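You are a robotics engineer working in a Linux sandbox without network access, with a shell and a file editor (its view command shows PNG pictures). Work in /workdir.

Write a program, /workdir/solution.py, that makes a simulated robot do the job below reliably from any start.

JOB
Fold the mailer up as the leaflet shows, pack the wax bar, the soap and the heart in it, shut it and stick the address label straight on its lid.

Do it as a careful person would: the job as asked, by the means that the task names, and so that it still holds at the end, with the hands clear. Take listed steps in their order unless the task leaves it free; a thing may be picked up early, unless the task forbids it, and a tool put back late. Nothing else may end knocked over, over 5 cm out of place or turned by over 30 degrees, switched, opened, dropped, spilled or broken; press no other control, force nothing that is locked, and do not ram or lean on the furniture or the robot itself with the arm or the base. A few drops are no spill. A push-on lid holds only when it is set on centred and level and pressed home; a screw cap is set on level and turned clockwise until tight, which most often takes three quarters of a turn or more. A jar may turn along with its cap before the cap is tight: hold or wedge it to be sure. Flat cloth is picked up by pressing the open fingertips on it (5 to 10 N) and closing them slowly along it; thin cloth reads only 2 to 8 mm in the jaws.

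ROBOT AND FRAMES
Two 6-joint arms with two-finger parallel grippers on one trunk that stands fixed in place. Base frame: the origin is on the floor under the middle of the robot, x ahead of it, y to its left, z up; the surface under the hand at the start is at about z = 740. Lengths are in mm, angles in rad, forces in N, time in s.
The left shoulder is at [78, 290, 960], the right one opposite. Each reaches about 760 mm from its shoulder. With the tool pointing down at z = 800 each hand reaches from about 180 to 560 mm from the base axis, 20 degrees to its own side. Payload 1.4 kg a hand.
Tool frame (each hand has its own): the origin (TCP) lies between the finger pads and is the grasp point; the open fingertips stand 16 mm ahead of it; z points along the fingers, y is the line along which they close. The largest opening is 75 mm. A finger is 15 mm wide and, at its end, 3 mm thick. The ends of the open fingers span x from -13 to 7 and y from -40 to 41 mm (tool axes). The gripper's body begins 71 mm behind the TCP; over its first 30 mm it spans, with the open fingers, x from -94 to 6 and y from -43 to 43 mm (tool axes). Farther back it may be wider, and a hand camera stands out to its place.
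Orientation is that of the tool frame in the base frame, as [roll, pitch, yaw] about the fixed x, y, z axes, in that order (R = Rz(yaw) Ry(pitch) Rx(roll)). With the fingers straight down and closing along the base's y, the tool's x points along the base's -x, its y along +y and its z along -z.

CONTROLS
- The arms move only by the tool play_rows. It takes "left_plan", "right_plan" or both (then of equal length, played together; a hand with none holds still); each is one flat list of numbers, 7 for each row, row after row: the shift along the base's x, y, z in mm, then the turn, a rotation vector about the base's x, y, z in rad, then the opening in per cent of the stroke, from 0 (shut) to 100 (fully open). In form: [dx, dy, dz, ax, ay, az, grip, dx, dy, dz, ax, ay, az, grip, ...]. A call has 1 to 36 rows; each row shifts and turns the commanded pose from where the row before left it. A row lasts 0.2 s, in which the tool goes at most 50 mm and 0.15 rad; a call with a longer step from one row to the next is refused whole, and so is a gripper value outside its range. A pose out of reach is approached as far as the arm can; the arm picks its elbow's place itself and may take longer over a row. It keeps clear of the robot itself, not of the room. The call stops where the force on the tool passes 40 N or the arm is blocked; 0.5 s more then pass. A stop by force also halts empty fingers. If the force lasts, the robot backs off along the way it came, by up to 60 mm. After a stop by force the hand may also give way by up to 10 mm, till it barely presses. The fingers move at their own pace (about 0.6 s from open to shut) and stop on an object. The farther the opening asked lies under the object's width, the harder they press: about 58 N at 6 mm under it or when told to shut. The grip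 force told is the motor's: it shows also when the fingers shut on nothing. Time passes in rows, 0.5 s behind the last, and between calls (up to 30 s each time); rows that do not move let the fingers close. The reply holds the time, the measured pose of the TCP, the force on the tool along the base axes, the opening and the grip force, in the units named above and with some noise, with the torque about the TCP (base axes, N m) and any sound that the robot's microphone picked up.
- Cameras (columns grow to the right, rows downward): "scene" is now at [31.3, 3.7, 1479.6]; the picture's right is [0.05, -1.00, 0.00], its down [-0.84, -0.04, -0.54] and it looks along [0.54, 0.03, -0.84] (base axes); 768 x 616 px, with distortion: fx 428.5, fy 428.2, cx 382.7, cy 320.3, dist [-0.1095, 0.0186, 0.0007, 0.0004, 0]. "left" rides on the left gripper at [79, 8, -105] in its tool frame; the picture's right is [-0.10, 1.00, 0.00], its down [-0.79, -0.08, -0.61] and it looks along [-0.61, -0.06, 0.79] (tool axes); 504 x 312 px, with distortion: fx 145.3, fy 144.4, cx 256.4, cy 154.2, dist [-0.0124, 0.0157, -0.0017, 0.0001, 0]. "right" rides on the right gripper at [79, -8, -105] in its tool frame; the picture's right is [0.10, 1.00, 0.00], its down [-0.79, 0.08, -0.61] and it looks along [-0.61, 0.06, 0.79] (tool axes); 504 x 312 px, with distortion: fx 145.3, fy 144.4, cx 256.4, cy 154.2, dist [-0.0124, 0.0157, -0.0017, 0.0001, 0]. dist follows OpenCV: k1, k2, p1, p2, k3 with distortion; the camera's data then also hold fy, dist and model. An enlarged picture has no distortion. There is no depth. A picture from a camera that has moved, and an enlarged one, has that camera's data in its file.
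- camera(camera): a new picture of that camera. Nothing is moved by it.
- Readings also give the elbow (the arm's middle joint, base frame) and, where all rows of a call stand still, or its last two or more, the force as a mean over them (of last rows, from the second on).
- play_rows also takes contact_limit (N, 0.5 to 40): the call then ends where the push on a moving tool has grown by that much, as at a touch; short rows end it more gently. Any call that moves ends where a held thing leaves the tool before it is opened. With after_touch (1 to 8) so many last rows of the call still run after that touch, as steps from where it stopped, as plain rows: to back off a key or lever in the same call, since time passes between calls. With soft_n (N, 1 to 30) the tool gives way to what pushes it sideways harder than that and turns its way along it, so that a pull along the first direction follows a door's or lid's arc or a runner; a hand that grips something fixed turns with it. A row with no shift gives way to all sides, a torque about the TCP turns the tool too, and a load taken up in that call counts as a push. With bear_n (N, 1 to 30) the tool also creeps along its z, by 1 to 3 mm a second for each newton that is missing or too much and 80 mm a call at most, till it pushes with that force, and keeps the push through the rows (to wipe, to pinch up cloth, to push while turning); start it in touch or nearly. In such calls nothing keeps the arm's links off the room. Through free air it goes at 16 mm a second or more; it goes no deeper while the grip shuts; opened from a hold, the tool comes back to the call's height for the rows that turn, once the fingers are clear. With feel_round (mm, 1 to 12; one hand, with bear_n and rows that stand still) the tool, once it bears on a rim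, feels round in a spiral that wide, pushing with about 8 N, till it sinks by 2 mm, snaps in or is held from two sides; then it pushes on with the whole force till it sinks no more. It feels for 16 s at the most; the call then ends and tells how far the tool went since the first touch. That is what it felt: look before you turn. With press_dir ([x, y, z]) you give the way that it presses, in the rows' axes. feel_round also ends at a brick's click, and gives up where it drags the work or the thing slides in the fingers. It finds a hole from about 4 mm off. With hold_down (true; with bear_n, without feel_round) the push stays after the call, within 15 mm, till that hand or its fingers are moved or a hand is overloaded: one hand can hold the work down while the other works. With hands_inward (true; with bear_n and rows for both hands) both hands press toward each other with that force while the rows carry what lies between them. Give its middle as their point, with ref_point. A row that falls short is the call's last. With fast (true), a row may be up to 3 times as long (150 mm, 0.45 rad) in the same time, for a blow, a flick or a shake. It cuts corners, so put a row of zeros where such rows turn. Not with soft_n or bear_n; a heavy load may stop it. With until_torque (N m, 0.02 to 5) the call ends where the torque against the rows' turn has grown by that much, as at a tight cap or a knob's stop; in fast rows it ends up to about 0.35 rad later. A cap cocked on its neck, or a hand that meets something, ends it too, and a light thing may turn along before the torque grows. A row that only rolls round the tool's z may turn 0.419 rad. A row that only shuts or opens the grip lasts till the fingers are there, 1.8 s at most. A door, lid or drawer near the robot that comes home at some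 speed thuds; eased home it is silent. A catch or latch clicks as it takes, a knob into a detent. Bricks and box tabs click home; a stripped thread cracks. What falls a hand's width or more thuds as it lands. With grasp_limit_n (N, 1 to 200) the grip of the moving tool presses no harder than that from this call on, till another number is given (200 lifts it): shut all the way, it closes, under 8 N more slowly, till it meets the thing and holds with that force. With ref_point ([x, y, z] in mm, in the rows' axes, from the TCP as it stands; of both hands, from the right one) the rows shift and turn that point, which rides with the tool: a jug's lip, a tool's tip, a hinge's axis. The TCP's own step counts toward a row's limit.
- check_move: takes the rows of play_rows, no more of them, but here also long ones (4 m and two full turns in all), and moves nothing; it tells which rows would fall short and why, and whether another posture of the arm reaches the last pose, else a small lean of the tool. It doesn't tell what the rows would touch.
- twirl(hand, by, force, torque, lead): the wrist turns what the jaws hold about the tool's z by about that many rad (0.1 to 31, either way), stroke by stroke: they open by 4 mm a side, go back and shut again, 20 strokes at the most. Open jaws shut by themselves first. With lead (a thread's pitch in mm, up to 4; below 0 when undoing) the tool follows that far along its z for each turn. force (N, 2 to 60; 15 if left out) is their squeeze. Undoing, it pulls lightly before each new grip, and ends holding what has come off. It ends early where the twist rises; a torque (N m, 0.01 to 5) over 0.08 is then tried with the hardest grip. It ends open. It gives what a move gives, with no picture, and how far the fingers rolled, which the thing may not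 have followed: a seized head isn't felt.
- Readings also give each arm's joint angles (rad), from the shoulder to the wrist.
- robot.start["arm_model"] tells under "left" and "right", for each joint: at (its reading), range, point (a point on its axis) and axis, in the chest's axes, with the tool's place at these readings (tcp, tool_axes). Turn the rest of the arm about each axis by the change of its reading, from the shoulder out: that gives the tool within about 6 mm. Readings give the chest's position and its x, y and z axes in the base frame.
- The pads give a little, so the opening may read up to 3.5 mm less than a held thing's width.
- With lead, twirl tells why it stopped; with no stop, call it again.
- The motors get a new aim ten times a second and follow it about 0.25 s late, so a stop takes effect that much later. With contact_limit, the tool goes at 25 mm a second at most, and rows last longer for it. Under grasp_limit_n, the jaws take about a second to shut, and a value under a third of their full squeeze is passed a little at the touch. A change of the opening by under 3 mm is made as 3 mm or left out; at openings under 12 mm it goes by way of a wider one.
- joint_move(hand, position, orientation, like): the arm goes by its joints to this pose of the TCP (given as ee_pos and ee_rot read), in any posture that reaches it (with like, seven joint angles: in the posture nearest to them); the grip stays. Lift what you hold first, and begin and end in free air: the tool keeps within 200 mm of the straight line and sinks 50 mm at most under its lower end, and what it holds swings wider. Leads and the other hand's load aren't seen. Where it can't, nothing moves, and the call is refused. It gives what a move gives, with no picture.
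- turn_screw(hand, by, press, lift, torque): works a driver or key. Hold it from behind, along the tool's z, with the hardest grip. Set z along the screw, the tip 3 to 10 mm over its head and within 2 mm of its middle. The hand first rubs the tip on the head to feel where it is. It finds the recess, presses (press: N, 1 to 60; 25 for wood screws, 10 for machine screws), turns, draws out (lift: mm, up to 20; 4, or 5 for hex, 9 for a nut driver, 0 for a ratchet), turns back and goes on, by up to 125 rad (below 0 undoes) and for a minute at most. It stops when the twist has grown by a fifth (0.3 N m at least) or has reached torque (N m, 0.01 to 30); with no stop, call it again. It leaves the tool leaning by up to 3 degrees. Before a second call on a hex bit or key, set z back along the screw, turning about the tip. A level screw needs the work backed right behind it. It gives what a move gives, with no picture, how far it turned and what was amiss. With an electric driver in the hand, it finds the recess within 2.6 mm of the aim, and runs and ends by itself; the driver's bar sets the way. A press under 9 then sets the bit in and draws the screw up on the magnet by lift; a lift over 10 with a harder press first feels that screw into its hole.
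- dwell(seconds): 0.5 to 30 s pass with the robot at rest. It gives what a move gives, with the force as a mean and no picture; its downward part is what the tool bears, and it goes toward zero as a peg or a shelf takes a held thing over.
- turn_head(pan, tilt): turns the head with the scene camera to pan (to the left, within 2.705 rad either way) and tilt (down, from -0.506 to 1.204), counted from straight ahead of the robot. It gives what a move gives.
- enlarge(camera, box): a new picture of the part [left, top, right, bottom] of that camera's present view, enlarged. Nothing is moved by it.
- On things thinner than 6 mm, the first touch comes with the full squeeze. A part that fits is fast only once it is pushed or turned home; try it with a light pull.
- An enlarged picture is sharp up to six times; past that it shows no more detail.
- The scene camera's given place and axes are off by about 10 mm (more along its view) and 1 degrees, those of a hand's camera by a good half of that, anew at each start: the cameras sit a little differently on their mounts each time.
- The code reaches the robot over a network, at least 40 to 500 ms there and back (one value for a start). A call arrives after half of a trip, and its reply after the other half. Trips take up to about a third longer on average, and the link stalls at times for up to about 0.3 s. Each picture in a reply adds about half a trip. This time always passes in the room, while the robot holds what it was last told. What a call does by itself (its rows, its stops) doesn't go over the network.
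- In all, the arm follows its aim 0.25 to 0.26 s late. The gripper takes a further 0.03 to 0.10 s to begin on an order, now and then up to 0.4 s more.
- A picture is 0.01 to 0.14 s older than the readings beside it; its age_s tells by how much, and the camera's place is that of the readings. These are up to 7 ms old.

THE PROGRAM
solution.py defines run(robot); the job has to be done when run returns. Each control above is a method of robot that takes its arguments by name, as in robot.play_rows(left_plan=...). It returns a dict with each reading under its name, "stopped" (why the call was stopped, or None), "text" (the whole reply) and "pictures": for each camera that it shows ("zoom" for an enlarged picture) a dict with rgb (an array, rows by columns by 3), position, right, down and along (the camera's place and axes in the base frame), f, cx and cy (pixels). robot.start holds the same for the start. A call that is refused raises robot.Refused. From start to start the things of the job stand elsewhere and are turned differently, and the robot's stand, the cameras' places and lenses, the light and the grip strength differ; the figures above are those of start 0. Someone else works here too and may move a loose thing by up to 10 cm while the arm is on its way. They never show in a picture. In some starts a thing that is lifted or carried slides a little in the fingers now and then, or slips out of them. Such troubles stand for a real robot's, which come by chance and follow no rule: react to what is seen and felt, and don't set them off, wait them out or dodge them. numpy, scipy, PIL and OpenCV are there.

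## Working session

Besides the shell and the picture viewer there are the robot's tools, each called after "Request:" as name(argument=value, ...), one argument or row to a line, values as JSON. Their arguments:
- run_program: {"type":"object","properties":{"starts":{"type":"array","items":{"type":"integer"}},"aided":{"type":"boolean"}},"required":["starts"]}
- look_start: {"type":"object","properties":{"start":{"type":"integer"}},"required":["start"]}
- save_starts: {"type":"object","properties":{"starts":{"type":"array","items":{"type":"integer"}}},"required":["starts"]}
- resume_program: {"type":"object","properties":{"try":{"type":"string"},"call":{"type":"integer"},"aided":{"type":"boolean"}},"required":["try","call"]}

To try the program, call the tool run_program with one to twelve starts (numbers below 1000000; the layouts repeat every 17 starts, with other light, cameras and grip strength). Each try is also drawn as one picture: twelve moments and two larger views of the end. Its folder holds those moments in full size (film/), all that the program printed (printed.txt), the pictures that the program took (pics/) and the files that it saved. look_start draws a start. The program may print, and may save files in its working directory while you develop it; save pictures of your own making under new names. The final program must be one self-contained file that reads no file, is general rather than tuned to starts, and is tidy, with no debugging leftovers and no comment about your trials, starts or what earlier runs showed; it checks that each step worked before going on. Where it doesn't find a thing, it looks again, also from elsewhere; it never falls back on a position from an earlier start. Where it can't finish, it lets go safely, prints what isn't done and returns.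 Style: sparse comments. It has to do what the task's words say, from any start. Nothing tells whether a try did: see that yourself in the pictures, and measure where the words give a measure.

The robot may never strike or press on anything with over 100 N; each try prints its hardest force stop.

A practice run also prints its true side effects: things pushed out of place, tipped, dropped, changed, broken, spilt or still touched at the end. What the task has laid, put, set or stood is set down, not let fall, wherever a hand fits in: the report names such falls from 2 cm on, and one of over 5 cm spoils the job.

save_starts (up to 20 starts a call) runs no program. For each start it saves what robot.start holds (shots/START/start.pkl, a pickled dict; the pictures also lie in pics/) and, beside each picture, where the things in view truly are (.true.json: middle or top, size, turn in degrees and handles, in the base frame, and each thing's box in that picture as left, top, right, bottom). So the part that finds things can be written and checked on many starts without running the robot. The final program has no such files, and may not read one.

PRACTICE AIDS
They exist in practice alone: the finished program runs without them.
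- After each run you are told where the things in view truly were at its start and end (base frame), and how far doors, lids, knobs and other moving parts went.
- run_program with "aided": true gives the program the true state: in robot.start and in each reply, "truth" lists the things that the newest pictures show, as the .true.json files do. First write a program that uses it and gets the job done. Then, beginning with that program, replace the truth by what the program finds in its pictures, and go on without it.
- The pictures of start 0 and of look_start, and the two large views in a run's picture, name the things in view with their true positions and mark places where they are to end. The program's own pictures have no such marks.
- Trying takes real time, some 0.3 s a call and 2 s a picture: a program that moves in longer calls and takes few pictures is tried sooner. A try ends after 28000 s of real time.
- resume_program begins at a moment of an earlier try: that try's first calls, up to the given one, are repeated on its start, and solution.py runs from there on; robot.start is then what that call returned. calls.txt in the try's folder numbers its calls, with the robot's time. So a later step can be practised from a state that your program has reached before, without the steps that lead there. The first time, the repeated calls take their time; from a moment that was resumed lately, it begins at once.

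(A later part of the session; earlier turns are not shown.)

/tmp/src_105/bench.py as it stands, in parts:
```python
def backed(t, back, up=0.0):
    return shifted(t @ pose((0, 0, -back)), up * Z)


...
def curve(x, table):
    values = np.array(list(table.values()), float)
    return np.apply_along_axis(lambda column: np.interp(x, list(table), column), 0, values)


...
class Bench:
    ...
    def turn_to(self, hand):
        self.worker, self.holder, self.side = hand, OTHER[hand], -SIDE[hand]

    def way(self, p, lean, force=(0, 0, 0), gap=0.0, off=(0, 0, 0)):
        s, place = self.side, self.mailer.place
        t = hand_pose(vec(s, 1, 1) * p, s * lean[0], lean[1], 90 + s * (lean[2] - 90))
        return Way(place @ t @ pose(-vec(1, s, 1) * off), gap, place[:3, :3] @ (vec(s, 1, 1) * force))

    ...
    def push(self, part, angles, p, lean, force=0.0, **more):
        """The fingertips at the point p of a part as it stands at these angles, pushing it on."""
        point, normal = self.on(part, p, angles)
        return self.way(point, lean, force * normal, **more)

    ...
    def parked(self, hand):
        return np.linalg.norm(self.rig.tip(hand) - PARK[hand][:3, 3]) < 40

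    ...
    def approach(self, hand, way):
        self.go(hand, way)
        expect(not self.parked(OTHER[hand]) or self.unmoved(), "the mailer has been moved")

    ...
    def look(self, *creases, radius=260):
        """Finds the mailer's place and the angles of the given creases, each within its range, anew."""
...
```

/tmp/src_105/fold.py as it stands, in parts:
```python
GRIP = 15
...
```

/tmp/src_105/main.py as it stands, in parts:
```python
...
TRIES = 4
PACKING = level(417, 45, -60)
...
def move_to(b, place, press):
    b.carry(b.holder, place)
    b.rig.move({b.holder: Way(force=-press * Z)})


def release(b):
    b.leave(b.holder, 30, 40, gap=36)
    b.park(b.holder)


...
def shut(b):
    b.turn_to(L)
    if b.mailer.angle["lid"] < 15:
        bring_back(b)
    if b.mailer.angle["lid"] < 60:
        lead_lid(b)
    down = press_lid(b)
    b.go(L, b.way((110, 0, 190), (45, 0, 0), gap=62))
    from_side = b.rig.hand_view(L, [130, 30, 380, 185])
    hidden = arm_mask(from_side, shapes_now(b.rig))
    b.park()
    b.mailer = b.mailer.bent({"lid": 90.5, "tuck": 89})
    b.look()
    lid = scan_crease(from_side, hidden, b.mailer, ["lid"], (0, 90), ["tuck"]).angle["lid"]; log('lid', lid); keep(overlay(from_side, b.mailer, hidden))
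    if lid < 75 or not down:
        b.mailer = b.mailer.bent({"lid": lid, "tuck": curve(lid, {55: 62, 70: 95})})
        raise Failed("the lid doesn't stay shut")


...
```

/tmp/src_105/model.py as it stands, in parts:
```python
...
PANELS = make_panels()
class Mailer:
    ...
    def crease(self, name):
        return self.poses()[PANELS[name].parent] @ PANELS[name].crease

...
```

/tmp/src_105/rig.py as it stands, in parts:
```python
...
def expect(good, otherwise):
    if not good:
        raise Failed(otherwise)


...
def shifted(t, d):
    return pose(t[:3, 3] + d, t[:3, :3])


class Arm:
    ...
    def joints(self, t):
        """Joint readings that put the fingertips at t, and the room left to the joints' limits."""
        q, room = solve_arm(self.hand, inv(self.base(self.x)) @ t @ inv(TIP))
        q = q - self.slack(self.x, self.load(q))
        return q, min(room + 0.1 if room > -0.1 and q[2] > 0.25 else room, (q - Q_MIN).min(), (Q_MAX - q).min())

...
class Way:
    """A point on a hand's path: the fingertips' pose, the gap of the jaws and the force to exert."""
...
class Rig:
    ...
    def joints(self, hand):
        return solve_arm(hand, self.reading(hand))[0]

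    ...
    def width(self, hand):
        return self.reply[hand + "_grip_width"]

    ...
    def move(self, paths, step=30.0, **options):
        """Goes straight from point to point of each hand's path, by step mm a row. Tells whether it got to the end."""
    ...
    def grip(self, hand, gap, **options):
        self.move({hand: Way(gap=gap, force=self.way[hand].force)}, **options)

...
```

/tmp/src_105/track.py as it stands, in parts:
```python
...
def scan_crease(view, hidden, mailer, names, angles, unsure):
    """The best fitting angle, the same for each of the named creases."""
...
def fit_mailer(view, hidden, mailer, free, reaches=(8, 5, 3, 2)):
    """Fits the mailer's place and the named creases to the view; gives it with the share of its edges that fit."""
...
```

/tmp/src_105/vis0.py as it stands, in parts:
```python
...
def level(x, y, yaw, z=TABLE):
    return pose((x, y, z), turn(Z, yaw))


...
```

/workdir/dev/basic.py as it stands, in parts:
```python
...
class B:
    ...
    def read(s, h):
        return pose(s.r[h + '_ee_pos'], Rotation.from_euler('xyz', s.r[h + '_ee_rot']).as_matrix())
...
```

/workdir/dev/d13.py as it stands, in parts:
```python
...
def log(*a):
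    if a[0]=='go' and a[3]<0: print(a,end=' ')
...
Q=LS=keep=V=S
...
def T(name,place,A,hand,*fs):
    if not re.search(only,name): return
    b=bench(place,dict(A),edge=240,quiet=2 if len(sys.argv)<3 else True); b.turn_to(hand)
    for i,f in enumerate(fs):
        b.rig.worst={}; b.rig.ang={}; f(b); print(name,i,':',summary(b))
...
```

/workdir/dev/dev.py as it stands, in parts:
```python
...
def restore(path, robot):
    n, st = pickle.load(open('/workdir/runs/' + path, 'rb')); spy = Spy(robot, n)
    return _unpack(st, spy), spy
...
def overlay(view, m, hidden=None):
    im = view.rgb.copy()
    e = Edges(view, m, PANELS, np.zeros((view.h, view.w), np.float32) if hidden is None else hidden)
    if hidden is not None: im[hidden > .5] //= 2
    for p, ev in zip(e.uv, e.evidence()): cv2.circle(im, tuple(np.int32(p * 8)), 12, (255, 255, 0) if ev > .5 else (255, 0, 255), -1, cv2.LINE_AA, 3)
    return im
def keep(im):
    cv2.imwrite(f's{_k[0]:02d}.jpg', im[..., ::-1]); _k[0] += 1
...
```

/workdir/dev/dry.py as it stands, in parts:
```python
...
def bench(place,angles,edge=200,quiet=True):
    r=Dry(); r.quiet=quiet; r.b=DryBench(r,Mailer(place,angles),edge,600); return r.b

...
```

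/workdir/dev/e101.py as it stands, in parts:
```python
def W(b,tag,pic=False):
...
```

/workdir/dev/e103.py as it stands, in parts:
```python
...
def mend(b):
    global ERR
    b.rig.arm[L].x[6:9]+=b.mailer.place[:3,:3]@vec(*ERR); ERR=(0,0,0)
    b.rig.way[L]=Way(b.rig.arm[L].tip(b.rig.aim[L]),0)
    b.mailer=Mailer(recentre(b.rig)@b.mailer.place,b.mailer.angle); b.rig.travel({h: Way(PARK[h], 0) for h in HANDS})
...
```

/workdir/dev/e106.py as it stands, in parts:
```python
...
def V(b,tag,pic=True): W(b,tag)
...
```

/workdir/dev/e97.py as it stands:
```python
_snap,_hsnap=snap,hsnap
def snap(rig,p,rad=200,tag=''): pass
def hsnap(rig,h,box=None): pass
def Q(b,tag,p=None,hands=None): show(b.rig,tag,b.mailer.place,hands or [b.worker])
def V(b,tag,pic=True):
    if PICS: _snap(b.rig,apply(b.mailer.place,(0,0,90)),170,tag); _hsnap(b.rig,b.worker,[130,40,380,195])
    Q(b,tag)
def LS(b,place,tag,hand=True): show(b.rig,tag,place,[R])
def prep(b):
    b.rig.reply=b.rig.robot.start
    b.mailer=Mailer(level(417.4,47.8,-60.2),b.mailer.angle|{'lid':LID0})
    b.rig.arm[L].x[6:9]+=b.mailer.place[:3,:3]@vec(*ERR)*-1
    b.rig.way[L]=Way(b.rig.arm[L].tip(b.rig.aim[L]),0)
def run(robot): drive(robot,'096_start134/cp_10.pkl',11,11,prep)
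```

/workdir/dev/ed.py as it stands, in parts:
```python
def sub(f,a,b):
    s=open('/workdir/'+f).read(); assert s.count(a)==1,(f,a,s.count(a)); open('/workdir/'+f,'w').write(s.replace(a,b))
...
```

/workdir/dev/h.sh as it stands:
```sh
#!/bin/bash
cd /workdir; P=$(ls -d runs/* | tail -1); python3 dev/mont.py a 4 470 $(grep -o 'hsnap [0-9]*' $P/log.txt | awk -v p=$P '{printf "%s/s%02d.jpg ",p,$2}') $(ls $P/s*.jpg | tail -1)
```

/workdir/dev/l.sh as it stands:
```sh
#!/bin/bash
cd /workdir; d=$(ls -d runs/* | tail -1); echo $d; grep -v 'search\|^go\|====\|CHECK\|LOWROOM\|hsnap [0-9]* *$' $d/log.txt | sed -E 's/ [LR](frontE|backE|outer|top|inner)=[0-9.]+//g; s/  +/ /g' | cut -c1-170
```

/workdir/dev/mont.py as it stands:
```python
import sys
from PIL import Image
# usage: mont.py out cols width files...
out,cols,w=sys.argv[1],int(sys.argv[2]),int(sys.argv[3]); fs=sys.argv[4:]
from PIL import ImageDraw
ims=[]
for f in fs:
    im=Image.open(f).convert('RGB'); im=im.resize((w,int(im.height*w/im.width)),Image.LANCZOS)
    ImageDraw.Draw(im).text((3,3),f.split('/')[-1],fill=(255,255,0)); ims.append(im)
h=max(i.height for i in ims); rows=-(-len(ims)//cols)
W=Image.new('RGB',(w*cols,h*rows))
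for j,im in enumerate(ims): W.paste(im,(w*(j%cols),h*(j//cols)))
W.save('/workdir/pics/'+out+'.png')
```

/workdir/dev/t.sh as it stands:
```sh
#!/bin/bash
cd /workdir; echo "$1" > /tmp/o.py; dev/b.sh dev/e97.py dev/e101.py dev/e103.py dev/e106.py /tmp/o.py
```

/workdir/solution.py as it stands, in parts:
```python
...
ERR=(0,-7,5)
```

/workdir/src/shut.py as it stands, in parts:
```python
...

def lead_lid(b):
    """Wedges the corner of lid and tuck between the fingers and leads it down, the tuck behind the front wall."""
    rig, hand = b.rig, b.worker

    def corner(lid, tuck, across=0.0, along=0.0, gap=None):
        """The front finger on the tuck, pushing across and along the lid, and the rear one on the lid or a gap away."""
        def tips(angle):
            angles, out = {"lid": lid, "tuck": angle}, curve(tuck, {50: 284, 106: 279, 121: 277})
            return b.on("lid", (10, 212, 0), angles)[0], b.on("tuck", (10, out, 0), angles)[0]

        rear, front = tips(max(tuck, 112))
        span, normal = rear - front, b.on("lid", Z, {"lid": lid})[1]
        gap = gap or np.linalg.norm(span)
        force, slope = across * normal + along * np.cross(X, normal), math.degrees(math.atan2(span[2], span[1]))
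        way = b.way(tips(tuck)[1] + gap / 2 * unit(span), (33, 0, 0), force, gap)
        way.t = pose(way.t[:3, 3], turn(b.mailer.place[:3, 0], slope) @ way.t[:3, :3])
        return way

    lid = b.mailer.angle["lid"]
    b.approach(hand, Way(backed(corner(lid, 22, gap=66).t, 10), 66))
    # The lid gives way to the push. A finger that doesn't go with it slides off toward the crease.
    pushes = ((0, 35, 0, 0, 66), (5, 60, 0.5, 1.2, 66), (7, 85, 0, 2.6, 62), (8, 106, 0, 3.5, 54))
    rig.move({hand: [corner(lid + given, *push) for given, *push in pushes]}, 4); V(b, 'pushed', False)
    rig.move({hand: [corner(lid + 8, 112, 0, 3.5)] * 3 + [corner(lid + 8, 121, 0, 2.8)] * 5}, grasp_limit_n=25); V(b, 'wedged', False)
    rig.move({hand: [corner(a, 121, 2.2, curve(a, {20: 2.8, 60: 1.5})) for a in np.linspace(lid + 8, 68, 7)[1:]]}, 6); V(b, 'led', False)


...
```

```bash
cd /workdir
python3 - <<'EOF'
exec(open('dev/ed.py').read())
sub('src/main.py','''    lid = scan_crease(from_side, hidden, b.mailer, ["lid"], (0, 90), ["tuck"]).angle["lid"]; log('lid', lid); keep(overlay(from_side, b.mailer, hidden))
''','''    seen = fit_mailer(from_side, hidden, b.mailer, [], (28, 14, 8))[0]
    lid = scan_crease(from_side, hidden, seen, ["lid"], (0, 90), ["tuck"]).angle["lid"]; log('lid', lid); keep(overlay(from_side, seen, hidden))
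''')
EOF
rm -rf /tmp/src_110; cp -r src /tmp/src_110
python3 - <<'EOF'
exec(open('dev/ed.py').read())
sub('src/main.py','''    if b.mailer.angle["lid"] < 60:
        lead_lid(b)
''','''    elif b.mailer.angle["lid"] < 60:
        hold_side(b)
        move_to(b, PACKING, 8)
        b.look()
    if b.mailer.angle["lid"] < 60:
        lead_lid(b)
    if not b.parked(R):
        release(b)
''')
sub('src/shut.py','''def lead_lid(b):''','''def hold_side(b):
    """Pinches the side wall ahead of the lid's wing: a push on a half shut lid would slide the mailer away."""
    rig, hand = b.rig, b.holder
    grab = b.way((-95, -40, 50), (-28, -10, 90), gap=32)
    b.approach(hand, Way(backed(grab.t, 45), 32))
    rig.move({hand: grab}, 12)
    rig.grip(hand, 0, grasp_limit_n=GRIP); Q(b, 'side', None, [hand])
    expect(rig.width(hand) > 3, "the side wall is not in the fingers")


def lead_lid(b):''')
sub('src/shut.py','''    # The lid gives way to the push. A finger that doesn't go with it slides off toward the crease.
    pushes = ((0, 35, 0, 0, 66), (5, 60, 0.5, 1.2, 66), (7, 85, 0, 2.6, 62), (8, 106, 0, 3.5, 54))
    rig.move({hand: [corner(lid + given, *push) for given, *push in pushes]}, 4); V(b, 'pushed', False)
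    rig.move({hand: [corner(lid + 8, 112, 0, 3.5)] * 3 + [corner(lid + 8, 121, 0, 2.8)] * 5}, grasp_limit_n=25); V(b, 'wedged', False)
    rig.move({hand: [corner(a, 121, 2.2, curve(a, {20: 2.8, 60: 1.5})) for a in np.linspace(lid + 8, 68, 7)[1:]]}, 6); V(b, 'led', False)
''','''    # An upright lid gives way to the push, and a finger that doesn't go with it slides off toward the crease.
    pushed = lid + curve(lid, {15: 8, 50: -8})
    pushes = ((0, 35, 0, 0, 66), (0.6, 60, 0.5, 1.2, 66), (0.9, 85, 0, 2.6, 62), (1, 106, 0, 3.5, 54))
    rig.move({hand: [corner(lid + s * (pushed - lid), *push) for s, *push in pushes]}, 4); V(b, 'pushed', False)
    rig.move({hand: [corner(pushed, 112, 0, 3.5)] * 3 + [corner(pushed, 121, 0, 2.8)] * 5}, grasp_limit_n=25); V(b, 'wedged', False)
    rig.move({hand: [corner(a, 121, 2.2, curve(a, {20: 2.8, 60: 1.5})) for a in np.linspace(pushed, 68, 7)[1:]]}, 6); V(b, 'led', False)
''')
EOF
cat > /tmp/t.py <<'EOF'
import sys; sys.argv=['x','lid']
src=open('/workdir/dev/d13.py').read(); exec(src.split("A={'front':78")[0])
A={k:90 for k in PANELS if k!='floor'}|{'lid':52,'tuck':50}
for place in (level(477,52,-72),level(447,38,-64),level(520,75,-83)):
    T('lid',place,A,L,hold_side,lambda b:move_to(b,PACKING,8),lead_lid,release,press_lid)
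EOF
python3 /tmp/t.py; grep -n '^GRIP' src/*.py
```

```text
src/fold.py:3:GRIP = 15Traceback (most recent call last):
  File "/tmp/t.py", line 5, in <module>
    T('lid',place,A,L,hold_side,lambda b:move_to(b,PACKING,8),lead_lid,release,press_lid)
    ~^^^^^^^^^^^^^^^^^^^^^^^^^^^^^^^^^^^^^^^^^^^^^^^^^^^^^^^^^^^^^^^^^^^^^^^^^^^^^^^^^^^^
  File "<string>", line 14, in T
  File "<src>", line 1482, in hold_side
  File "<src>", line 271, in expect
Failed: the side wall is not in the fingers
```

```bash
cd /workdir; sed -i 's/^A={k:90/Dry.width=lambda s,h: max(s.way[h].gap,5)\nA={k:90/' /tmp/t.py; python3 /tmp/t.py
```

```text
lid 0 : R room -114, R:right wing -4, R:right outer -4, R:right top -2, R:tuck -2, R:right front ear -1, R:front -1
lid 1 : R room -120, R:right outer -4, R:right top -2, R:tuck -2, R:right front ear -1, R:front -0
lid 2 : L:tuck -14, L:lid -6, R:right outer -4, R:right top -2, R:tuck -2, R:right front ear -1, R:front -0
lid 3 : R room -107, L:tuck -14, R:right wing -5, R:right outer -4, R:right top -2, R:tuck -2, R:right front ear -1, R:front -0
lid 4 : L:tuck -9, L:lid -4
lid 0 : R room -112, R:right wing -4, R:right outer -4, R:right top -2, R:tuck -2, R:right front ear -1, R:front -1
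lid 1 : R room -112, R:right outer -4, R:right top -2, R:tuck -2, R:right front ear -1, R:front -0
lid 2 : L:tuck -14, L:lid -6, R:right outer -4, R:right top -2, R:tuck -2, R:right front ear -1, R:front -0
lid 3 : R room -107, L:tuck -14, R:right wing -5, R:right outer -4, R:right top -2, R:tuck -2, R:right front ear -1, R:front -0
lid 4 : L:tuck -9, L:lid -4
lid 0 : R room -84, R:right wing -4, R:right outer -4, R:right top -2, R:tuck -2, R:right front ear -1, R:front -1
lid 1 : R room -120, R:right outer -4, R:right top -2, R:tuck -2, R:right front ear -1, R:front -0
lid 2 : L:tuck -14, L:lid -6, R:right outer -4, R:right top -2, R:tuck -2, R:right front ear -1, R:front -0
lid 3 : R room -107, L:tuck -14, R:right wing -5, R:right outer -4, R:right top -2, R:tuck -2, R:right front ear -1, R:front -0
lid 4 : L:tuck -9, L:lid -4
```

```bash
cd /workdir; cat > /tmp/t2.py <<'EOF'
import sys; sys.argv=['x','lid']
src=open('/workdir/dev/d13.py').read(); exec(src.split("A={'front':78")[0])
A={k:90 for k in PANELS if k!='floor'}|{'lid':52,'tuck':50}
for lean in [(-28,-10,90),(-28,-10,270),(-20,-25,90),(-20,-25,270),(-25,-35,270),(-15,-35,270),(-25,-35,90)]:
  out=[]
  for place in (level(477,52,-72),level(520,75,-83),PACKING):
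    b=bench(place,A); b.turn_to(L); t=b.way((-95,-40,50),lean).t; q,room=b.rig.arm[R].joints(t); r2=b.rig.arm[R].joints(backed(t,45))[1]
    out.append(f'{np.degrees(q).round()} {room:.2f} {r2:.2f}')
  print(lean,*out)
EOF
python3 /tmp/t2.py
```

```text
(-28, -10, 90) [  22.   37.  106.   24.   63. -173.] -0.96 -1.02 [  27.   39.  102.   19.   67. -156.] -0.67 -0.72 [ 21.  35. 109.  30.  61. 173.] -0.95 -0.89
(-28, -10, 270) [21. 52. 74. 42. 62.  6.] 0.78 0.69 [23. 54. 70. 37. 66. 20.] 0.71 0.75 [22. 49. 79. 45. 61. -6.] 0.75 0.61
(-20, -25, 90) [  27.   31.  123.   -3.   75. -167.] -0.86 -0.89 [  32.   35.  116.   -3.   83. -153.] -0.61 -0.62 [ 24.  28. 128.  -1.  68. 179.] -1.07 -1.01
(-20, -25, 270) [24. 39. 98. 15. 73. 10.] 1.24 1.18 [27. 42. 92. 15. 80. 23.] 1.24 1.21 [ 25.  35. 104.  16.  68.  -1.] 1.15 1.13
(-25, -35, 270) [ 23.  34. 112.  -6.  69.  12.] 1.10 1.00 [ 27.  38. 107.  -7.  79.  24.] 1.19 1.07 [ 22.  31. 117.  -3.  62.   1.] 1.02 0.96
(-15, -35, 270) [ 27.  33. 111.  -2.  81.  12.] 1.12 1.03 [ 31.  38. 102.   1.  90.  24.] 1.27 1.16 [ 27.  29. 118.  -2.  74.   2.] 1.00 0.93
(-25, -35, 90) [  26.   34.  132.  -26.   71. -166.] -0.83 -0.87 [  32.   37.  126.  -26.   83. -152.] -0.59 -0.60 [  22.   31.  137.  -22.   62. -179.] -1.07 -1.03
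```

```bash
cd /workdir; sed -i 's/(-28, -10, 90), gap=32/(-28, -25, 270), gap=32/' src/shut.py; python3 /tmp/t.py | head -5; cat > /tmp/o.py <<'EOF'
PICS=False; LID0=-0.6; ERR=(0,6,0); TRIES=1
_V=V
def run(robot):
    global lead_lid,V
    mine=lead_lid; lead_lid=old_lead
    (b,),robot=restore('096_start134/cp_10.pkl',robot); b.tries=0; prep(b)
    try: shut(b)
    except Failed as e: log('failed',e)
    mend(b); b.look(); lead_lid=mine; b.tries=1
    V=lambda b,tag,pic=True: W(b,tag,1)
    try: shut(b)
    except Failed as e: log('failed',e)
EOF
dev/b.sh dev/e97.py dev/e101.py dev/e103.py /tmp/o.py
```

```text
lid 0 : R:lid -4, R:right wing -4, R:right outer -3, R:right top -2, R:tuck -2
lid 1 : R:right outer -3, R:right top -2, R:tuck -2
lid 2 : L:tuck -14, L:lid -6, R:right outer -3, R:right top -2, R:tuck -2
lid 3 : L:tuck -14, R:lid -5, R:right wing -5, R:right outer -3, R:right top -2, R:tuck -2
lid 4 : L:tuck -9, L:lid -4
```

Request:
resume_program(
  try="095_start134",
  call=496,
  aided=true,
)

```text
start 134: the program ran to its end; ended at 1291 s after 50 calls; force stops 0; side effects: none; picture: runs/111_start134/film.png
truly, at the start (base frame, mm): mailer middle [478.0, -89.0, 741.0], turned -35.0 degrees; wax bar middle [375.0, 274.0, 748.0], turned 34.0 degrees; mailer inside top [481.0, -86.0, 743.0], turned -35.0 degrees; soap middle [558.0, 378.0, 748.0], turned 45.0 degrees; heart middle [648.0, 253.0, 748.0], turned 164.0 degrees; address label middle [412.0, -371.0, 815.0], turned -126.0 degrees; mailer left front ear middle [328.0, -92.0, 741.0], turned to -0.0 degrees (shut 90.0, open 0.0); mailer left wall top middle [344.0, 6.0, 741.0], turned to -0.0 degrees (shut 90.0, open 0.0); mailer left inner wall middle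 [316.0, 26.0, 741.0], turned to 0.0 degrees (shut 90.0, open 0.0); mailer left outer wall middle [372.0, -14.0, 741.0], turned to 0.0 degrees (shut 90.0, open 0.0); mailer front wall middle [426.0, -163.0, 741.0], turned to 0.0 degrees (shut 90.0, open 0.0); mailer left back ear middle [431.0, 54.0, 741.0], turned to 0.0 degrees (shut 90.0, open 0.0); mailer left lid wing middle [492.0, 122.0, 741.0], turned to 0.0 degrees (shut 90.0, open 0.0); mailer back wall middle [531.0, -15.0, 741.0], turned to -0.0 degrees (shut 90.0, open 0.0); mailer right front ear middle [526.0, -232.0, 741.0], turned to -0.0 degrees (shut 90.0, open 0.0); mailer right outer wall middle [584.0, -164.0, 741.0], turned to 0.0 degrees (shut 90.0, open 0.0)
truly, at the end (base frame, mm): mailer middle [451.0, 63.0, 741.0], turned -68.0 degrees; wax bar middle [432.0, 109.0, 751.0], turned 22.0 degrees; mailer inside top [455.0, 65.0, 743.0], turned -68.0 degrees; soap middle [473.0, 9.0, 751.0], turned 25.0 degrees; heart middle [461.0, 68.0, 751.0], turned 111.0 degrees; address label middle [412.0, -371.0, 815.0], turned -126.0 degrees; label feeder middle [446.0, -394.0, 777.0], turned -126.0 degrees; mailer left wall top middle [415.0, 152.0, 804.0], turned to 90.5 degrees (shut 90.0, open 0.0); mailer left outer wall middle [414.0, 155.0, 773.0], turned to 89.6 degrees (shut 90.0, open 0.0); mailer left front ear middle [384.0, 139.0, 772.0], turned to 89.5 degrees (shut 90.0, open 0.0); mailer left inner wall middle [416.0, 148.0, 773.0], turned to 88.8 degrees (shut 90.0, open 0.0); mailer left lid wing middle [419.0, 145.0, 779.0], turned to 89.0 degrees (shut 90.0, open 0.0)
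truly, parts that move: mailer left front ear turns from 90 (shut) to 0 (open) degrees: -0 at the start, -0 to 89.5 on the way, 89.5 at the end; mailer left wall top turns from 90 (shut) to 0 (open) degrees: -0 at the start, -0 to 90.8 on the way, 90.5 at the end; mailer left inner wall turns from 90 (shut) to 0 (open) degrees: 0 at the start, 0 to 88.8 on the way, 88.8 at the end; mailer left outer wall turns from 90 (shut) to 0 (open) degrees: 0 at the start, 0 to 89.6 on the way, 89.6 at the end; mailer front wall turns from 90 (shut) to 0 (open) degrees: 0 at the start, 0 to 89.8 on the way, 89.4 at the end; mailer left back ear turns from 90 (shut) to 0 (open) degrees: 0 at the start, 0 to 0 on the way, 0 at the end; mailer left lid wing turns from 90 (shut) to 0 (open) degrees: 0 at the start, 0 to 89 on the way, 89 at the end; mailer back wall turns from 90 (shut) to 0 (open) degrees: -0 at the start, -0 to 91.2 on the way, 90.8 at the end
```

```bash
cd /workdir; dev/l.sh | grep -v hsnap | tail -18; dev/h.sh
```

```text
508 off L[-50. -77.8 87.9] e[-1.1 3.2 -2.8] f[ 0.5 -0.4 1.2] g62.3
look 0.35 [467.1 74.4 -67.6] front=88.7 back=89.5 lid=90.5 tuck=89.0 Lwing=88.5 Rwing=90.4 @=(472, 59, 741, -70, 0)
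lid 54.83
failed the lid doesn't stay shut
look 0.45 [470.5 54.8 -69.7] front=88.7 back=89.5 lid=54.8 tuck=62.0 Lwing=88.5 Rwing=90.4 
look 0.47 [470.5 54.9 -69.5] front=88.7 back=89.5 lid=54.8 tuck=62.0 Lwing=88.5 Rwing=90.4 front=90 lid=49 back=91
518 side R[ 89.4 -36.2 57.6] e[-5.6 3.8 7.6] f[ 0.4 -0.4 -1. ] g13.0
look 0.48 [441.1 55.2 -61.4] front=88.7 back=89.5 lid=54.8 tuck=62.0 Lwing=88.5 Rwing=90.4 front=88 back=89 @=(441, 59, 742, -61, 0)
525 pushed lid 57 tuck 90 back 90 box[0. 0.] F[-12.3 29.6 6.2] R[-29. -16.5] e[-1.8 -5. -8.7] f[-0. 3.2 -0.6] g53
528 wedged lid 62 tuck 98 back 90 box[0.5 0.9] F[-13.3 21.8 9.2] R[-27.7 -10.8] e[ -2.3 -7.5 -11. ] f[ 0.1 3.3 -0. ] g37
531 led lid 74 tuck 100 back 90 box[0.5 0.9] F[-7.5 26.6 10.9] R[-24. -9.1] e[ 3. -1.7 -0.7] f[ 0.1 0.9 -2.1] g36
536 swung lid 78 tuck 98 back 90 box[-3.4 4.2] F[-5. 8.8 -7.6] R[-30.8 -7.4] e[-0.4 0.1 -3.6] f[ 0.2 -0.5 -1.3] g43
539 down lid 92 tuck 88 back 90 box[-3. 2.8] F[ -7.9 21.3 -22. ] R[-32.6 -2.2] e[-5.6 3. -0.7] f[ 1.1 0.2 -4.5] g62
540 f L[-13.3 -47.9 53.3] e[-5.8 3.7 -0.3] f[ 1.1 0.1 -8.7] g62.0
541 f L[-13.7 -46.8 54.2] e[-6.2 4.8 0.6] f[ 1. -0.2 -14.9] g62.0
543 off L[-21.8 -52.5 128.6] e[-1.6 3.1 -2.5] f[ 0.2 -0.5 1.2] g61.7
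look 0.49 [451.3 60.0 -68.2] front=88.7 back=89.5 lid=90.5 tuck=89.0 Lwing=88.5 Rwing=90.4 
lid 86.16
```

View /workdir/pics/a.png

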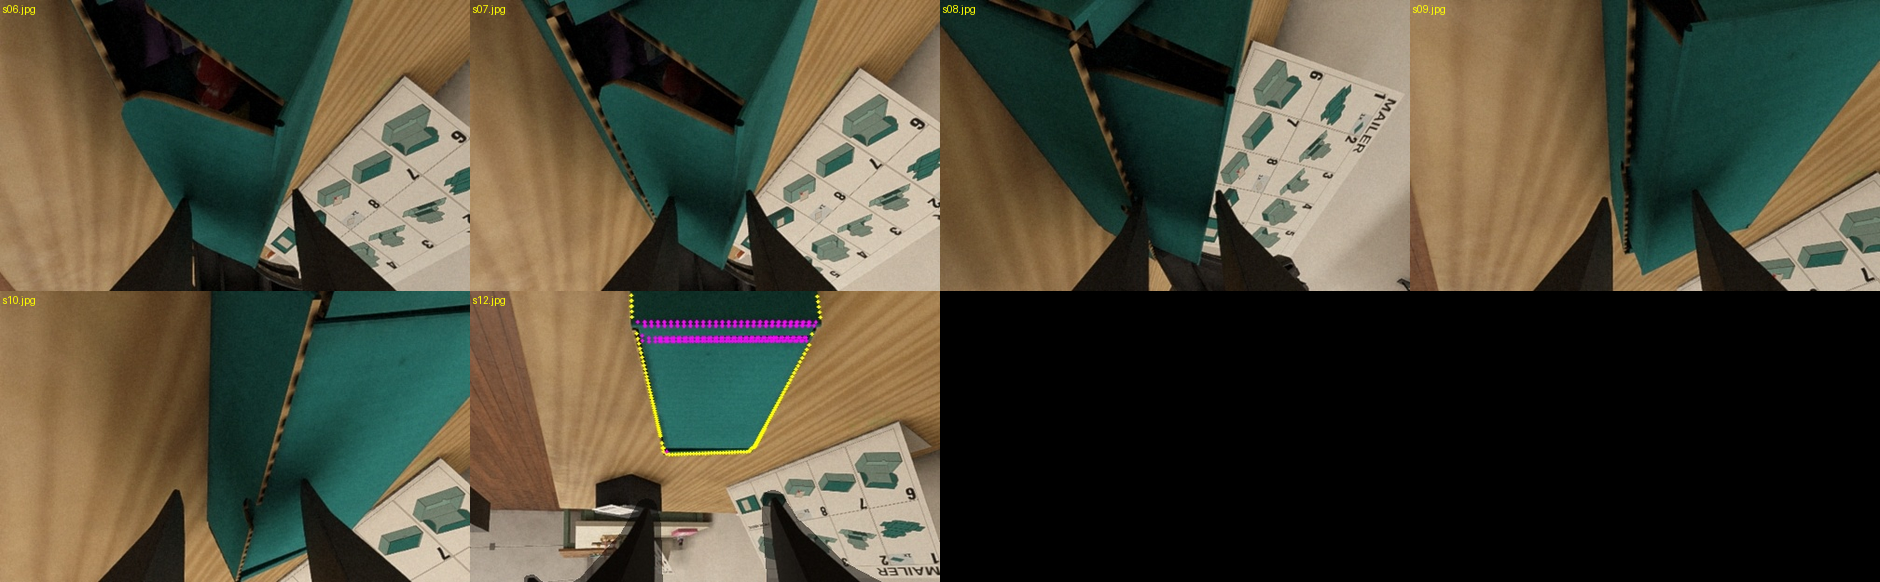

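```bash
cd /workdir; python3 - <<'EOF'
exec(open('dev/ed.py').read())
sub('src/main.py','''        move_to(b, PACKING, 8)
''','''        move_to(b, shifted(PACKING, -20 * X), 12)
''')
sub('src/shut.py','{15: 8, 50: -8}','{15: 8, 50: -12}')
EOF
dev/b.sh dev/e97.py dev/e101.py dev/e103.py /tmp/o.py
```

```text
(no output)
```

Request:
resume_program(
  try="095_start134",
  call=496,
  aided=true,
)

```text
start 134: the program ran to its end; ended at 1290 s after 50 calls; force stops 0; side effects: none; picture: runs/112_start134/film.png
truly, at the start (base frame, mm): mailer middle [478.0, -89.0, 741.0], turned -35.0 degrees; wax bar middle [375.0, 274.0, 748.0], turned 34.0 degrees; mailer inside top [481.0, -86.0, 743.0], turned -35.0 degrees; soap middle [558.0, 378.0, 748.0], turned 45.0 degrees; heart middle [648.0, 253.0, 748.0], turned 164.0 degrees; address label middle [412.0, -371.0, 815.0], turned -126.0 degrees; mailer left front ear middle [328.0, -92.0, 741.0], turned to -0.0 degrees (shut 90.0, open 0.0); mailer left wall top middle [344.0, 6.0, 741.0], turned to -0.0 degrees (shut 90.0, open 0.0); mailer left inner wall middle [316.0, 26.0, 741.0], turned to 0.0 degrees (shut 90.0, open 0.0); mailer left outer wall middle [372.0, -14.0, 741.0], turned to 0.0 degrees (shut 90.0, open 0.0); mailer front wall middle [426.0, -163.0, 741.0], turned to 0.0 degrees (shut 90.0, open 0.0); mailer left back ear middle [431.0, 54.0, 741.0], turned to 0.0 degrees (shut 90.0, open 0.0); mailer left lid wing middle [492.0, 122.0, 741.0], turned to 0.0 degrees (shut 90.0, open 0.0); mailer back wall middle [531.0, -15.0, 741.0], turned to -0.0 degrees (shut 90.0, open 0.0); mailer right front ear middle [526.0, -232.0, 741.0], turned to -0.0 degrees (shut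 90.0, open 0.0); mailer right outer wall middle [584.0, -164.0, 741.0], turned to 0.0 degrees (shut 90.0, open 0.0)
truly, at the end (base frame, mm): mailer middle [427.0, 60.0, 741.0], turned -67.0 degrees; wax bar middle [404.0, 105.0, 751.0], turned 23.0 degrees; soap middle [445.0, 4.0, 751.0], turned 26.0 degrees; heart middle [433.0, 63.0, 751.0], turned 111.0 degrees; address label middle [412.0, -371.0, 815.0], turned -126.0 degrees; label feeder middle [446.0, -394.0, 777.0], turned -126.0 degrees; mailer left wall top middle [390.0, 147.0, 804.0], turned to 90.7 degrees (shut 90.0, open 0.0); mailer left lid wing middle [389.0, 139.0, 818.0], turned to 88.2 degrees (shut 90.0, open 0.0); mailer left outer wall middle [388.0, 150.0, 773.0], turned to 89.6 degrees (shut 90.0, open 0.0); mailer left front ear middle [360.0, 134.0, 771.0], turned to 89.5 degrees (shut 90.0, open 0.0); mailer left inner wall middle [391.0, 144.0, 773.0], turned to 88.6 degrees (shut 90.0, open 0.0)
truly, parts that move: mailer left front ear turns from 90 (shut) to 0 (open) degrees: -0 at the start, -0 to 89.5 on the way, 89.5 at the end; mailer left wall top turns from 90 (shut) to 0 (open) degrees: -0 at the start, -0 to 90.8 on the way, 90.7 at the end; mailer left inner wall turns from 90 (shut) to 0 (open) degrees: 0 at the start, 0 to 88.6 on the way, 88.6 at the end; mailer left outer wall turns from 90 (shut) to 0 (open) degrees: 0 at the start, 0 to 89.6 on the way, 89.6 at the end; mailer front wall turns from 90 (shut) to 0 (open) degrees: 0 at the start, 0 to 91.2 on the way, 90.9 at the end; mailer left back ear turns from 90 (shut) to 0 (open) degrees: 0 at the start, 0 to 0 on the way, 0 at the end; mailer left lid wing turns from 90 (shut) to 0 (open) degrees: 0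 at the start, 0 to 88.9 on the way, 88.2 at the end; mailer back wall turns from 90 (shut) to 0 (open) degrees: -0 at the start, -0 to 91.2 on the way, 91.2 at the end
```

```bash
cd /workdir; dev/l.sh | grep -v hsnap | tail -14; dev/h.sh
```

```text
look 0.46 [479.5 45.8 -71.3] front=88.7 back=89.5 lid=48.6 tuck=62.0 Lwing=88.5 Rwing=90.4 tuck flap=50 front=90 lid=44 back=91
518 side R[ 91.6 -40.9 50.3] e[-3.4 -0.9 0.3] f[ 0.6 -0.6 0.6] g17.4
look 0.43 [396.5 42.0 -53.4] front=88.7 back=89.5 lid=48.6 tuck=62.0 Lwing=88.5 Rwing=90.4 @=(395, 45, 742, -53, 0)
525 pushed lid 51 tuck 88 back 90 box[0. 0.] F[-11.4 24.2 4.2] R[-29.4 -20.2] e[-0.9 -7.4 -7.6] f[-0.6 3.4 -0.6] g53
528 wedged lid 54 tuck 93 back 90 box[4.2 5.6] F[-15.4 18.5 7.2] R[-24.1 -12.7] e[-0.8 -7.8 -7.7] f[ 0. 3. -0.7] g37
531 led lid 77 tuck 82 back 90 box[5.4 7.2] F[-14.2 24.7 8.9] R[-16.3 -7.6] e[ 1.2 -5.2 -4.8] f[ 1.5 2.8 -2. ] g37
536 swung lid 79 tuck 53 back 90 box[ 2.3 23.2] F[-14.9 27.7 -13.5] R[-10.3 -3.3] e[-4.5 -2.4 -6.1] f[ 0.6 -0.4 -1. ] g43
539 down lid 86 tuck 46 back 90 box[ 2.7 25.4] F[-14.2 52.2 -10.2] R[-9. 0.6] e[-6.2 2.6 5. ] f[ 2.1 1.1 -7.7] g62
540 f L[-14.2 -48.2 58.4] e[-6.7 3.4 4.8] f[ 2.1 1. -11.8] g62.0
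541 f L[-14.5 -46.8 59.3] e[-7.1 4.8 5.7] f[ 2. 0.7 -18.1] g62.3
543 off L[-22.3 -51.3 133.5] e[-1.2 4.1 -2.2] f[ 0.6 -0.6 1. ] g61.7
look 0.33 [427.6 56.8 -67.1] front=88.7 back=89.5 lid=90.5 tuck=89.0 Lwing=88.5 Rwing=90.4 @=(427, 60, 741, -67, 0)
lid 56.4
failed the lid doesn't stay shut
```

```bash
cd /workdir && cat src/shut.py && diff -r src /tmp/src_110
```

```text
def fold_tuck(b):
    rig, hand, a = b.rig, b.worker, b.mailer.angle
    flat = inv(b.mailer.bent({"back": 90, "lid": 0, "tuck": 0}).poses()["tuck"]) @ b.way((50, 59, 211), (50, 0, 0)).t

    def at(tuck, lid=0.0):
        return b.mailer.bent({"tuck": tuck, "lid": a["lid"] + lid}).poses()["tuck"] @ flat

    b.go(hand, Way(backed(at(a["tuck"]), 30, 15), 40))
    rig.move({hand: at(a["tuck"])}, 12)
    rig.grip(hand, 0, grasp_limit_n=25); Q(b, 'pinch', (0, 40, 190))
    rig.move({hand: [at(tuck, -tuck / 12) for tuck in np.linspace(a["tuck"], 93, 8)]}, 10)
    rig.ask("dwell", seconds=3); Q(b, 'over', (0, 40, 190)); S(b, 'over', (0, 20, 130))
    rig.move({hand: [at(75, -3), at(50)]}, 12); Q(b, 'back', (0, 40, 190))
    b.leave(hand, 35, 15, gap=40)
    a["tuck"] = 45


def twist_wing(b):
    """Breaks the wing's crease in a pinch: a push on the flat wing would bend the lid instead."""
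    rig, hand, now = b.rig, b.worker, b.mailer.angle[b.name("wing")]
    flat = b.push("wing", {"wing": 0}, (124, 192, CARD / 2), (57, -b.mailer.angle["lid"], 0)).t

    def at(angle):
        return about(b.mailer.crease(b.name("wing")), angle) @ flat

    b.go(hand, Way(backed(at(now), 40), 44))
    rig.move({hand: at(now)}, 12)
    rig.grip(hand, 0, grasp_limit_n=25); Q(b, 'pinch', (87 * b.side, 30, 130))
    rig.move({hand: [at(a) for a in np.linspace(now, 78, 6)] + [Way()] * 3}, 10); Q(b, 'twist', (87 * b.side, 30, 130))
    rig.move({hand: [at(55), at(38), Way(gap=30), Way(), backed(at(38), 40)]}, 12); Q(b, 'free', (87 * b.side, 30, 130))
    b.mailer.angle[b.name("wing")] = 35


def fold_wing(b, most):
    rig, hand = b.rig, b.worker

    def at(angle, force=0.0):
        tilt = curve(angle, {-25: 8, 0: 12, 30: 10, 120: -20, 155: -38})
        return b.push("wing", {"wing": angle}, (133, 180, -2), (57, tilt, 0), force)

    if b.mailer.angle[b.name("wing")] < 30:
        twist_wing(b)
    now = b.mailer.angle[b.name("wing")]
    b.go(hand, Way(backed(at(now - 30).t, 35), 0))
    rig.move({hand: [at(now - 30), at(now, 0.7)]}, 12)
    b.fold(hand, [at(a, curve(a, {45: 1.5, 75: 2.6, 100: 1.9})) for a in (*range(50, most - 7, 15), most) if a > now]); S(b, 'wing', (0, 20, 130))
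    rig.move({hand: [at(a) for a in (most - 12, 120, 95)] + [backed(at(80).t, 30, 10)]}, 14); Q(b, 'rest', (87 * b.side, 30, 130))
    b.mailer.angle[b.name("wing")] = 90


def hold_side(b):
    """Pinches the side wall ahead of the lid's wing: a push on a half shut lid would slide the mailer away."""
    rig, hand = b.rig, b.holder
    grab = b.way((-95, -40, 50), (-28, -25, 270), gap=32)
    b.approach(hand, Way(backed(grab.t, 45), 32))
    rig.move({hand: grab}, 12)
    rig.grip(hand, 0, grasp_limit_n=GRIP); Q(b, 'side', None, [hand])
    expect(rig.width(hand) > 3, "the side wall is not in the fingers")


def lead_lid(b):
    """Wedges the corner of lid and tuck between the fingers and leads it down, the tuck behind the front wall."""
    rig, hand = b.rig, b.worker

    def corner(lid, tuck, across=0.0, along=0.0, gap=None):
        """The front finger on the tuck, pushing across and along the lid, and the rear one on the lid or a gap away."""
        def tips(angle):
            angles, out = {"lid": lid, "tuck": angle}, curve(tuck, {50: 284, 106: 279, 121: 277})
            return b.on("lid", (10, 212, 0), angles)[0], b.on("tuck", (10, out, 0), angles)[0]

        rear, front = tips(max(tuck, 112))
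        span, normal = rear - front, b.on("lid", Z, {"lid": lid})[1]
        gap = gap or np.linalg.norm(span)
        force, slope = across * normal + along * np.cross(X, normal), math.degrees(math.atan2(span[2], span[1]))
        way = b.way(tips(tuck)[1] + gap / 2 * unit(span), (33, 0, 0), force, gap)
        way.t = pose(way.t[:3, 3], turn(b.mailer.place[:3, 0], slope) @ way.t[:3, :3])
        return way

    lid = b.mailer.angle["lid"]
    b.approach(hand, Way(backed(corner(lid, 22, gap=66).t, 10), 66))
    # An upright lid gives way to the push, and a finger that doesn't go with it slides off toward the crease.
    pushed = lid + curve(lid, {15: 8, 50: -12})
    pushes = ((0, 35, 0, 0, 66), (0.6, 60, 0.5, 1.2, 66), (0.9, 85, 0, 2.6, 62), (1, 106, 0, 3.5, 54))
    rig.move({hand: [corner(lid + s * (pushed - lid), *push) for s, *push in pushes]}, 4); V(b, 'pushed', False)
    rig.move({hand: [corner(pushed, 112, 0, 3.5)] * 3 + [corner(pushed, 121, 0, 2.8)] * 5}, grasp_limit_n=25); V(b, 'wedged', False)
    rig.move({hand: [corner(a, 121, 2.2, curve(a, {20: 2.8, 60: 1.5})) for a in np.linspace(pushed, 68, 7)[1:]]}, 6); V(b, 'led', False)


def press_lid(b):
    """Presses the lid with the rear finger while the front one clears the front wall. Tells whether it went home."""
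    rig, hand = b.rig, b.worker

    def pressing(lid, force, gap=62):
        return b.push("lid", {"lid": lid}, (10, 205, 0), (22, curve(lid, {72: -15, 85: -25}), 0), force, gap=gap, off=(0, -gap / 2, 0))

    if b.parked(hand):
        b.approach(hand, pressing(45, 0))
    else:
        rig.move({hand: pressing(70, 2.5, 42)}, 6); V(b, 'swung', False)
    rig.move({hand: [pressing(a, f) for a, f in ((71, 2.5), (72, 2.5), (80, 3.5), (90, 4))]}, 6); V(b, 'down', False)
    for f in (8, 14):
        rig.move({hand: Way(force=-f * Z)}); Q(b, 'f', (0, -50, 60))
    rig.ask("dwell", seconds=3)
    height = rig.tip(hand)[2] - TABLE
    b.leave(hand); Q(b, 'off', (0, -50, 60))
    return height < 60
diff -r src/main.py /tmp/src_110/main.py
161,164d160
<     elif b.mailer.angle["lid"] < 60:
<         hold_side(b)
<         move_to(b, shifted(PACKING, -20 * X), 12)
<         b.look()
167,168d162
<     if not b.parked(R):
<         release(b)
diff -r src/shut.py /tmp/src_110/shut.py
53,62d52
< def hold_side(b):
<     """Pinches the side wall ahead of the lid's wing: a push on a half shut lid would slide the mailer away."""
<     rig, hand = b.rig, b.holder
<     grab = b.way((-95, -40, 50), (-28, -25, 270), gap=32)
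<     b.approach(hand, Way(backed(grab.t, 45), 32))
<     rig.move({hand: grab}, 12)
<     rig.grip(hand, 0, grasp_limit_n=GRIP); Q(b, 'side', None, [hand])
<     expect(rig.width(hand) > 3, "the side wall is not in the fingers")
< 
< 
83,88c73,77
<     # An upright lid gives way to the push, and a finger that doesn't go with it slides off toward the crease.
<     pushed = lid + curve(lid, {15: 8, 50: -12})
<     pushes = ((0, 35, 0, 0, 66), (0.6, 60, 0.5, 1.2, 66), (0.9, 85, 0, 2.6, 62), (1, 106, 0, 3.5, 54))
<     rig.move({hand: [corner(lid + s * (pushed - lid), *push) for s, *push in pushes]}, 4); V(b, 'pushed', False)
<     rig.move({hand: [corner(pushed, 112, 0, 3.5)] * 3 + [corner(pushed, 121, 0, 2.8)] * 5}, grasp_limit_n=25); V(b, 'wedged', False)
<     rig.move({hand: [corner(a, 121, 2.2, curve(a, {20: 2.8, 60: 1.5})) for a in np.linspace(pushed, 68, 7)[1:]]}, 6); V(b, 'led', False)
---
>     # The lid gives way to the push. A finger that doesn't go with it slides off toward the crease.
>     pushes = ((0, 35, 0, 0, 66), (5, 60, 0.5, 1.2, 66), (7, 85, 0, 2.6, 62), (8, 106, 0, 3.5, 54))
>     rig.move({hand: [corner(lid + given, *push) for given, *push in pushes]}, 4); V(b, 'pushed', False)
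>     rig.move({hand: [corner(lid + 8, 112, 0, 3.5)] * 3 + [corner(lid + 8, 121, 0, 2.8)] * 5}, grasp_limit_n=25); V(b, 'wedged', False)
>     rig.move({hand: [corner(a, 121, 2.2, curve(a, {20: 2.8, 60: 1.5})) for a in np.linspace(lid + 8, 68, 7)[1:]]}, 6); V(b, 'led', False)
```

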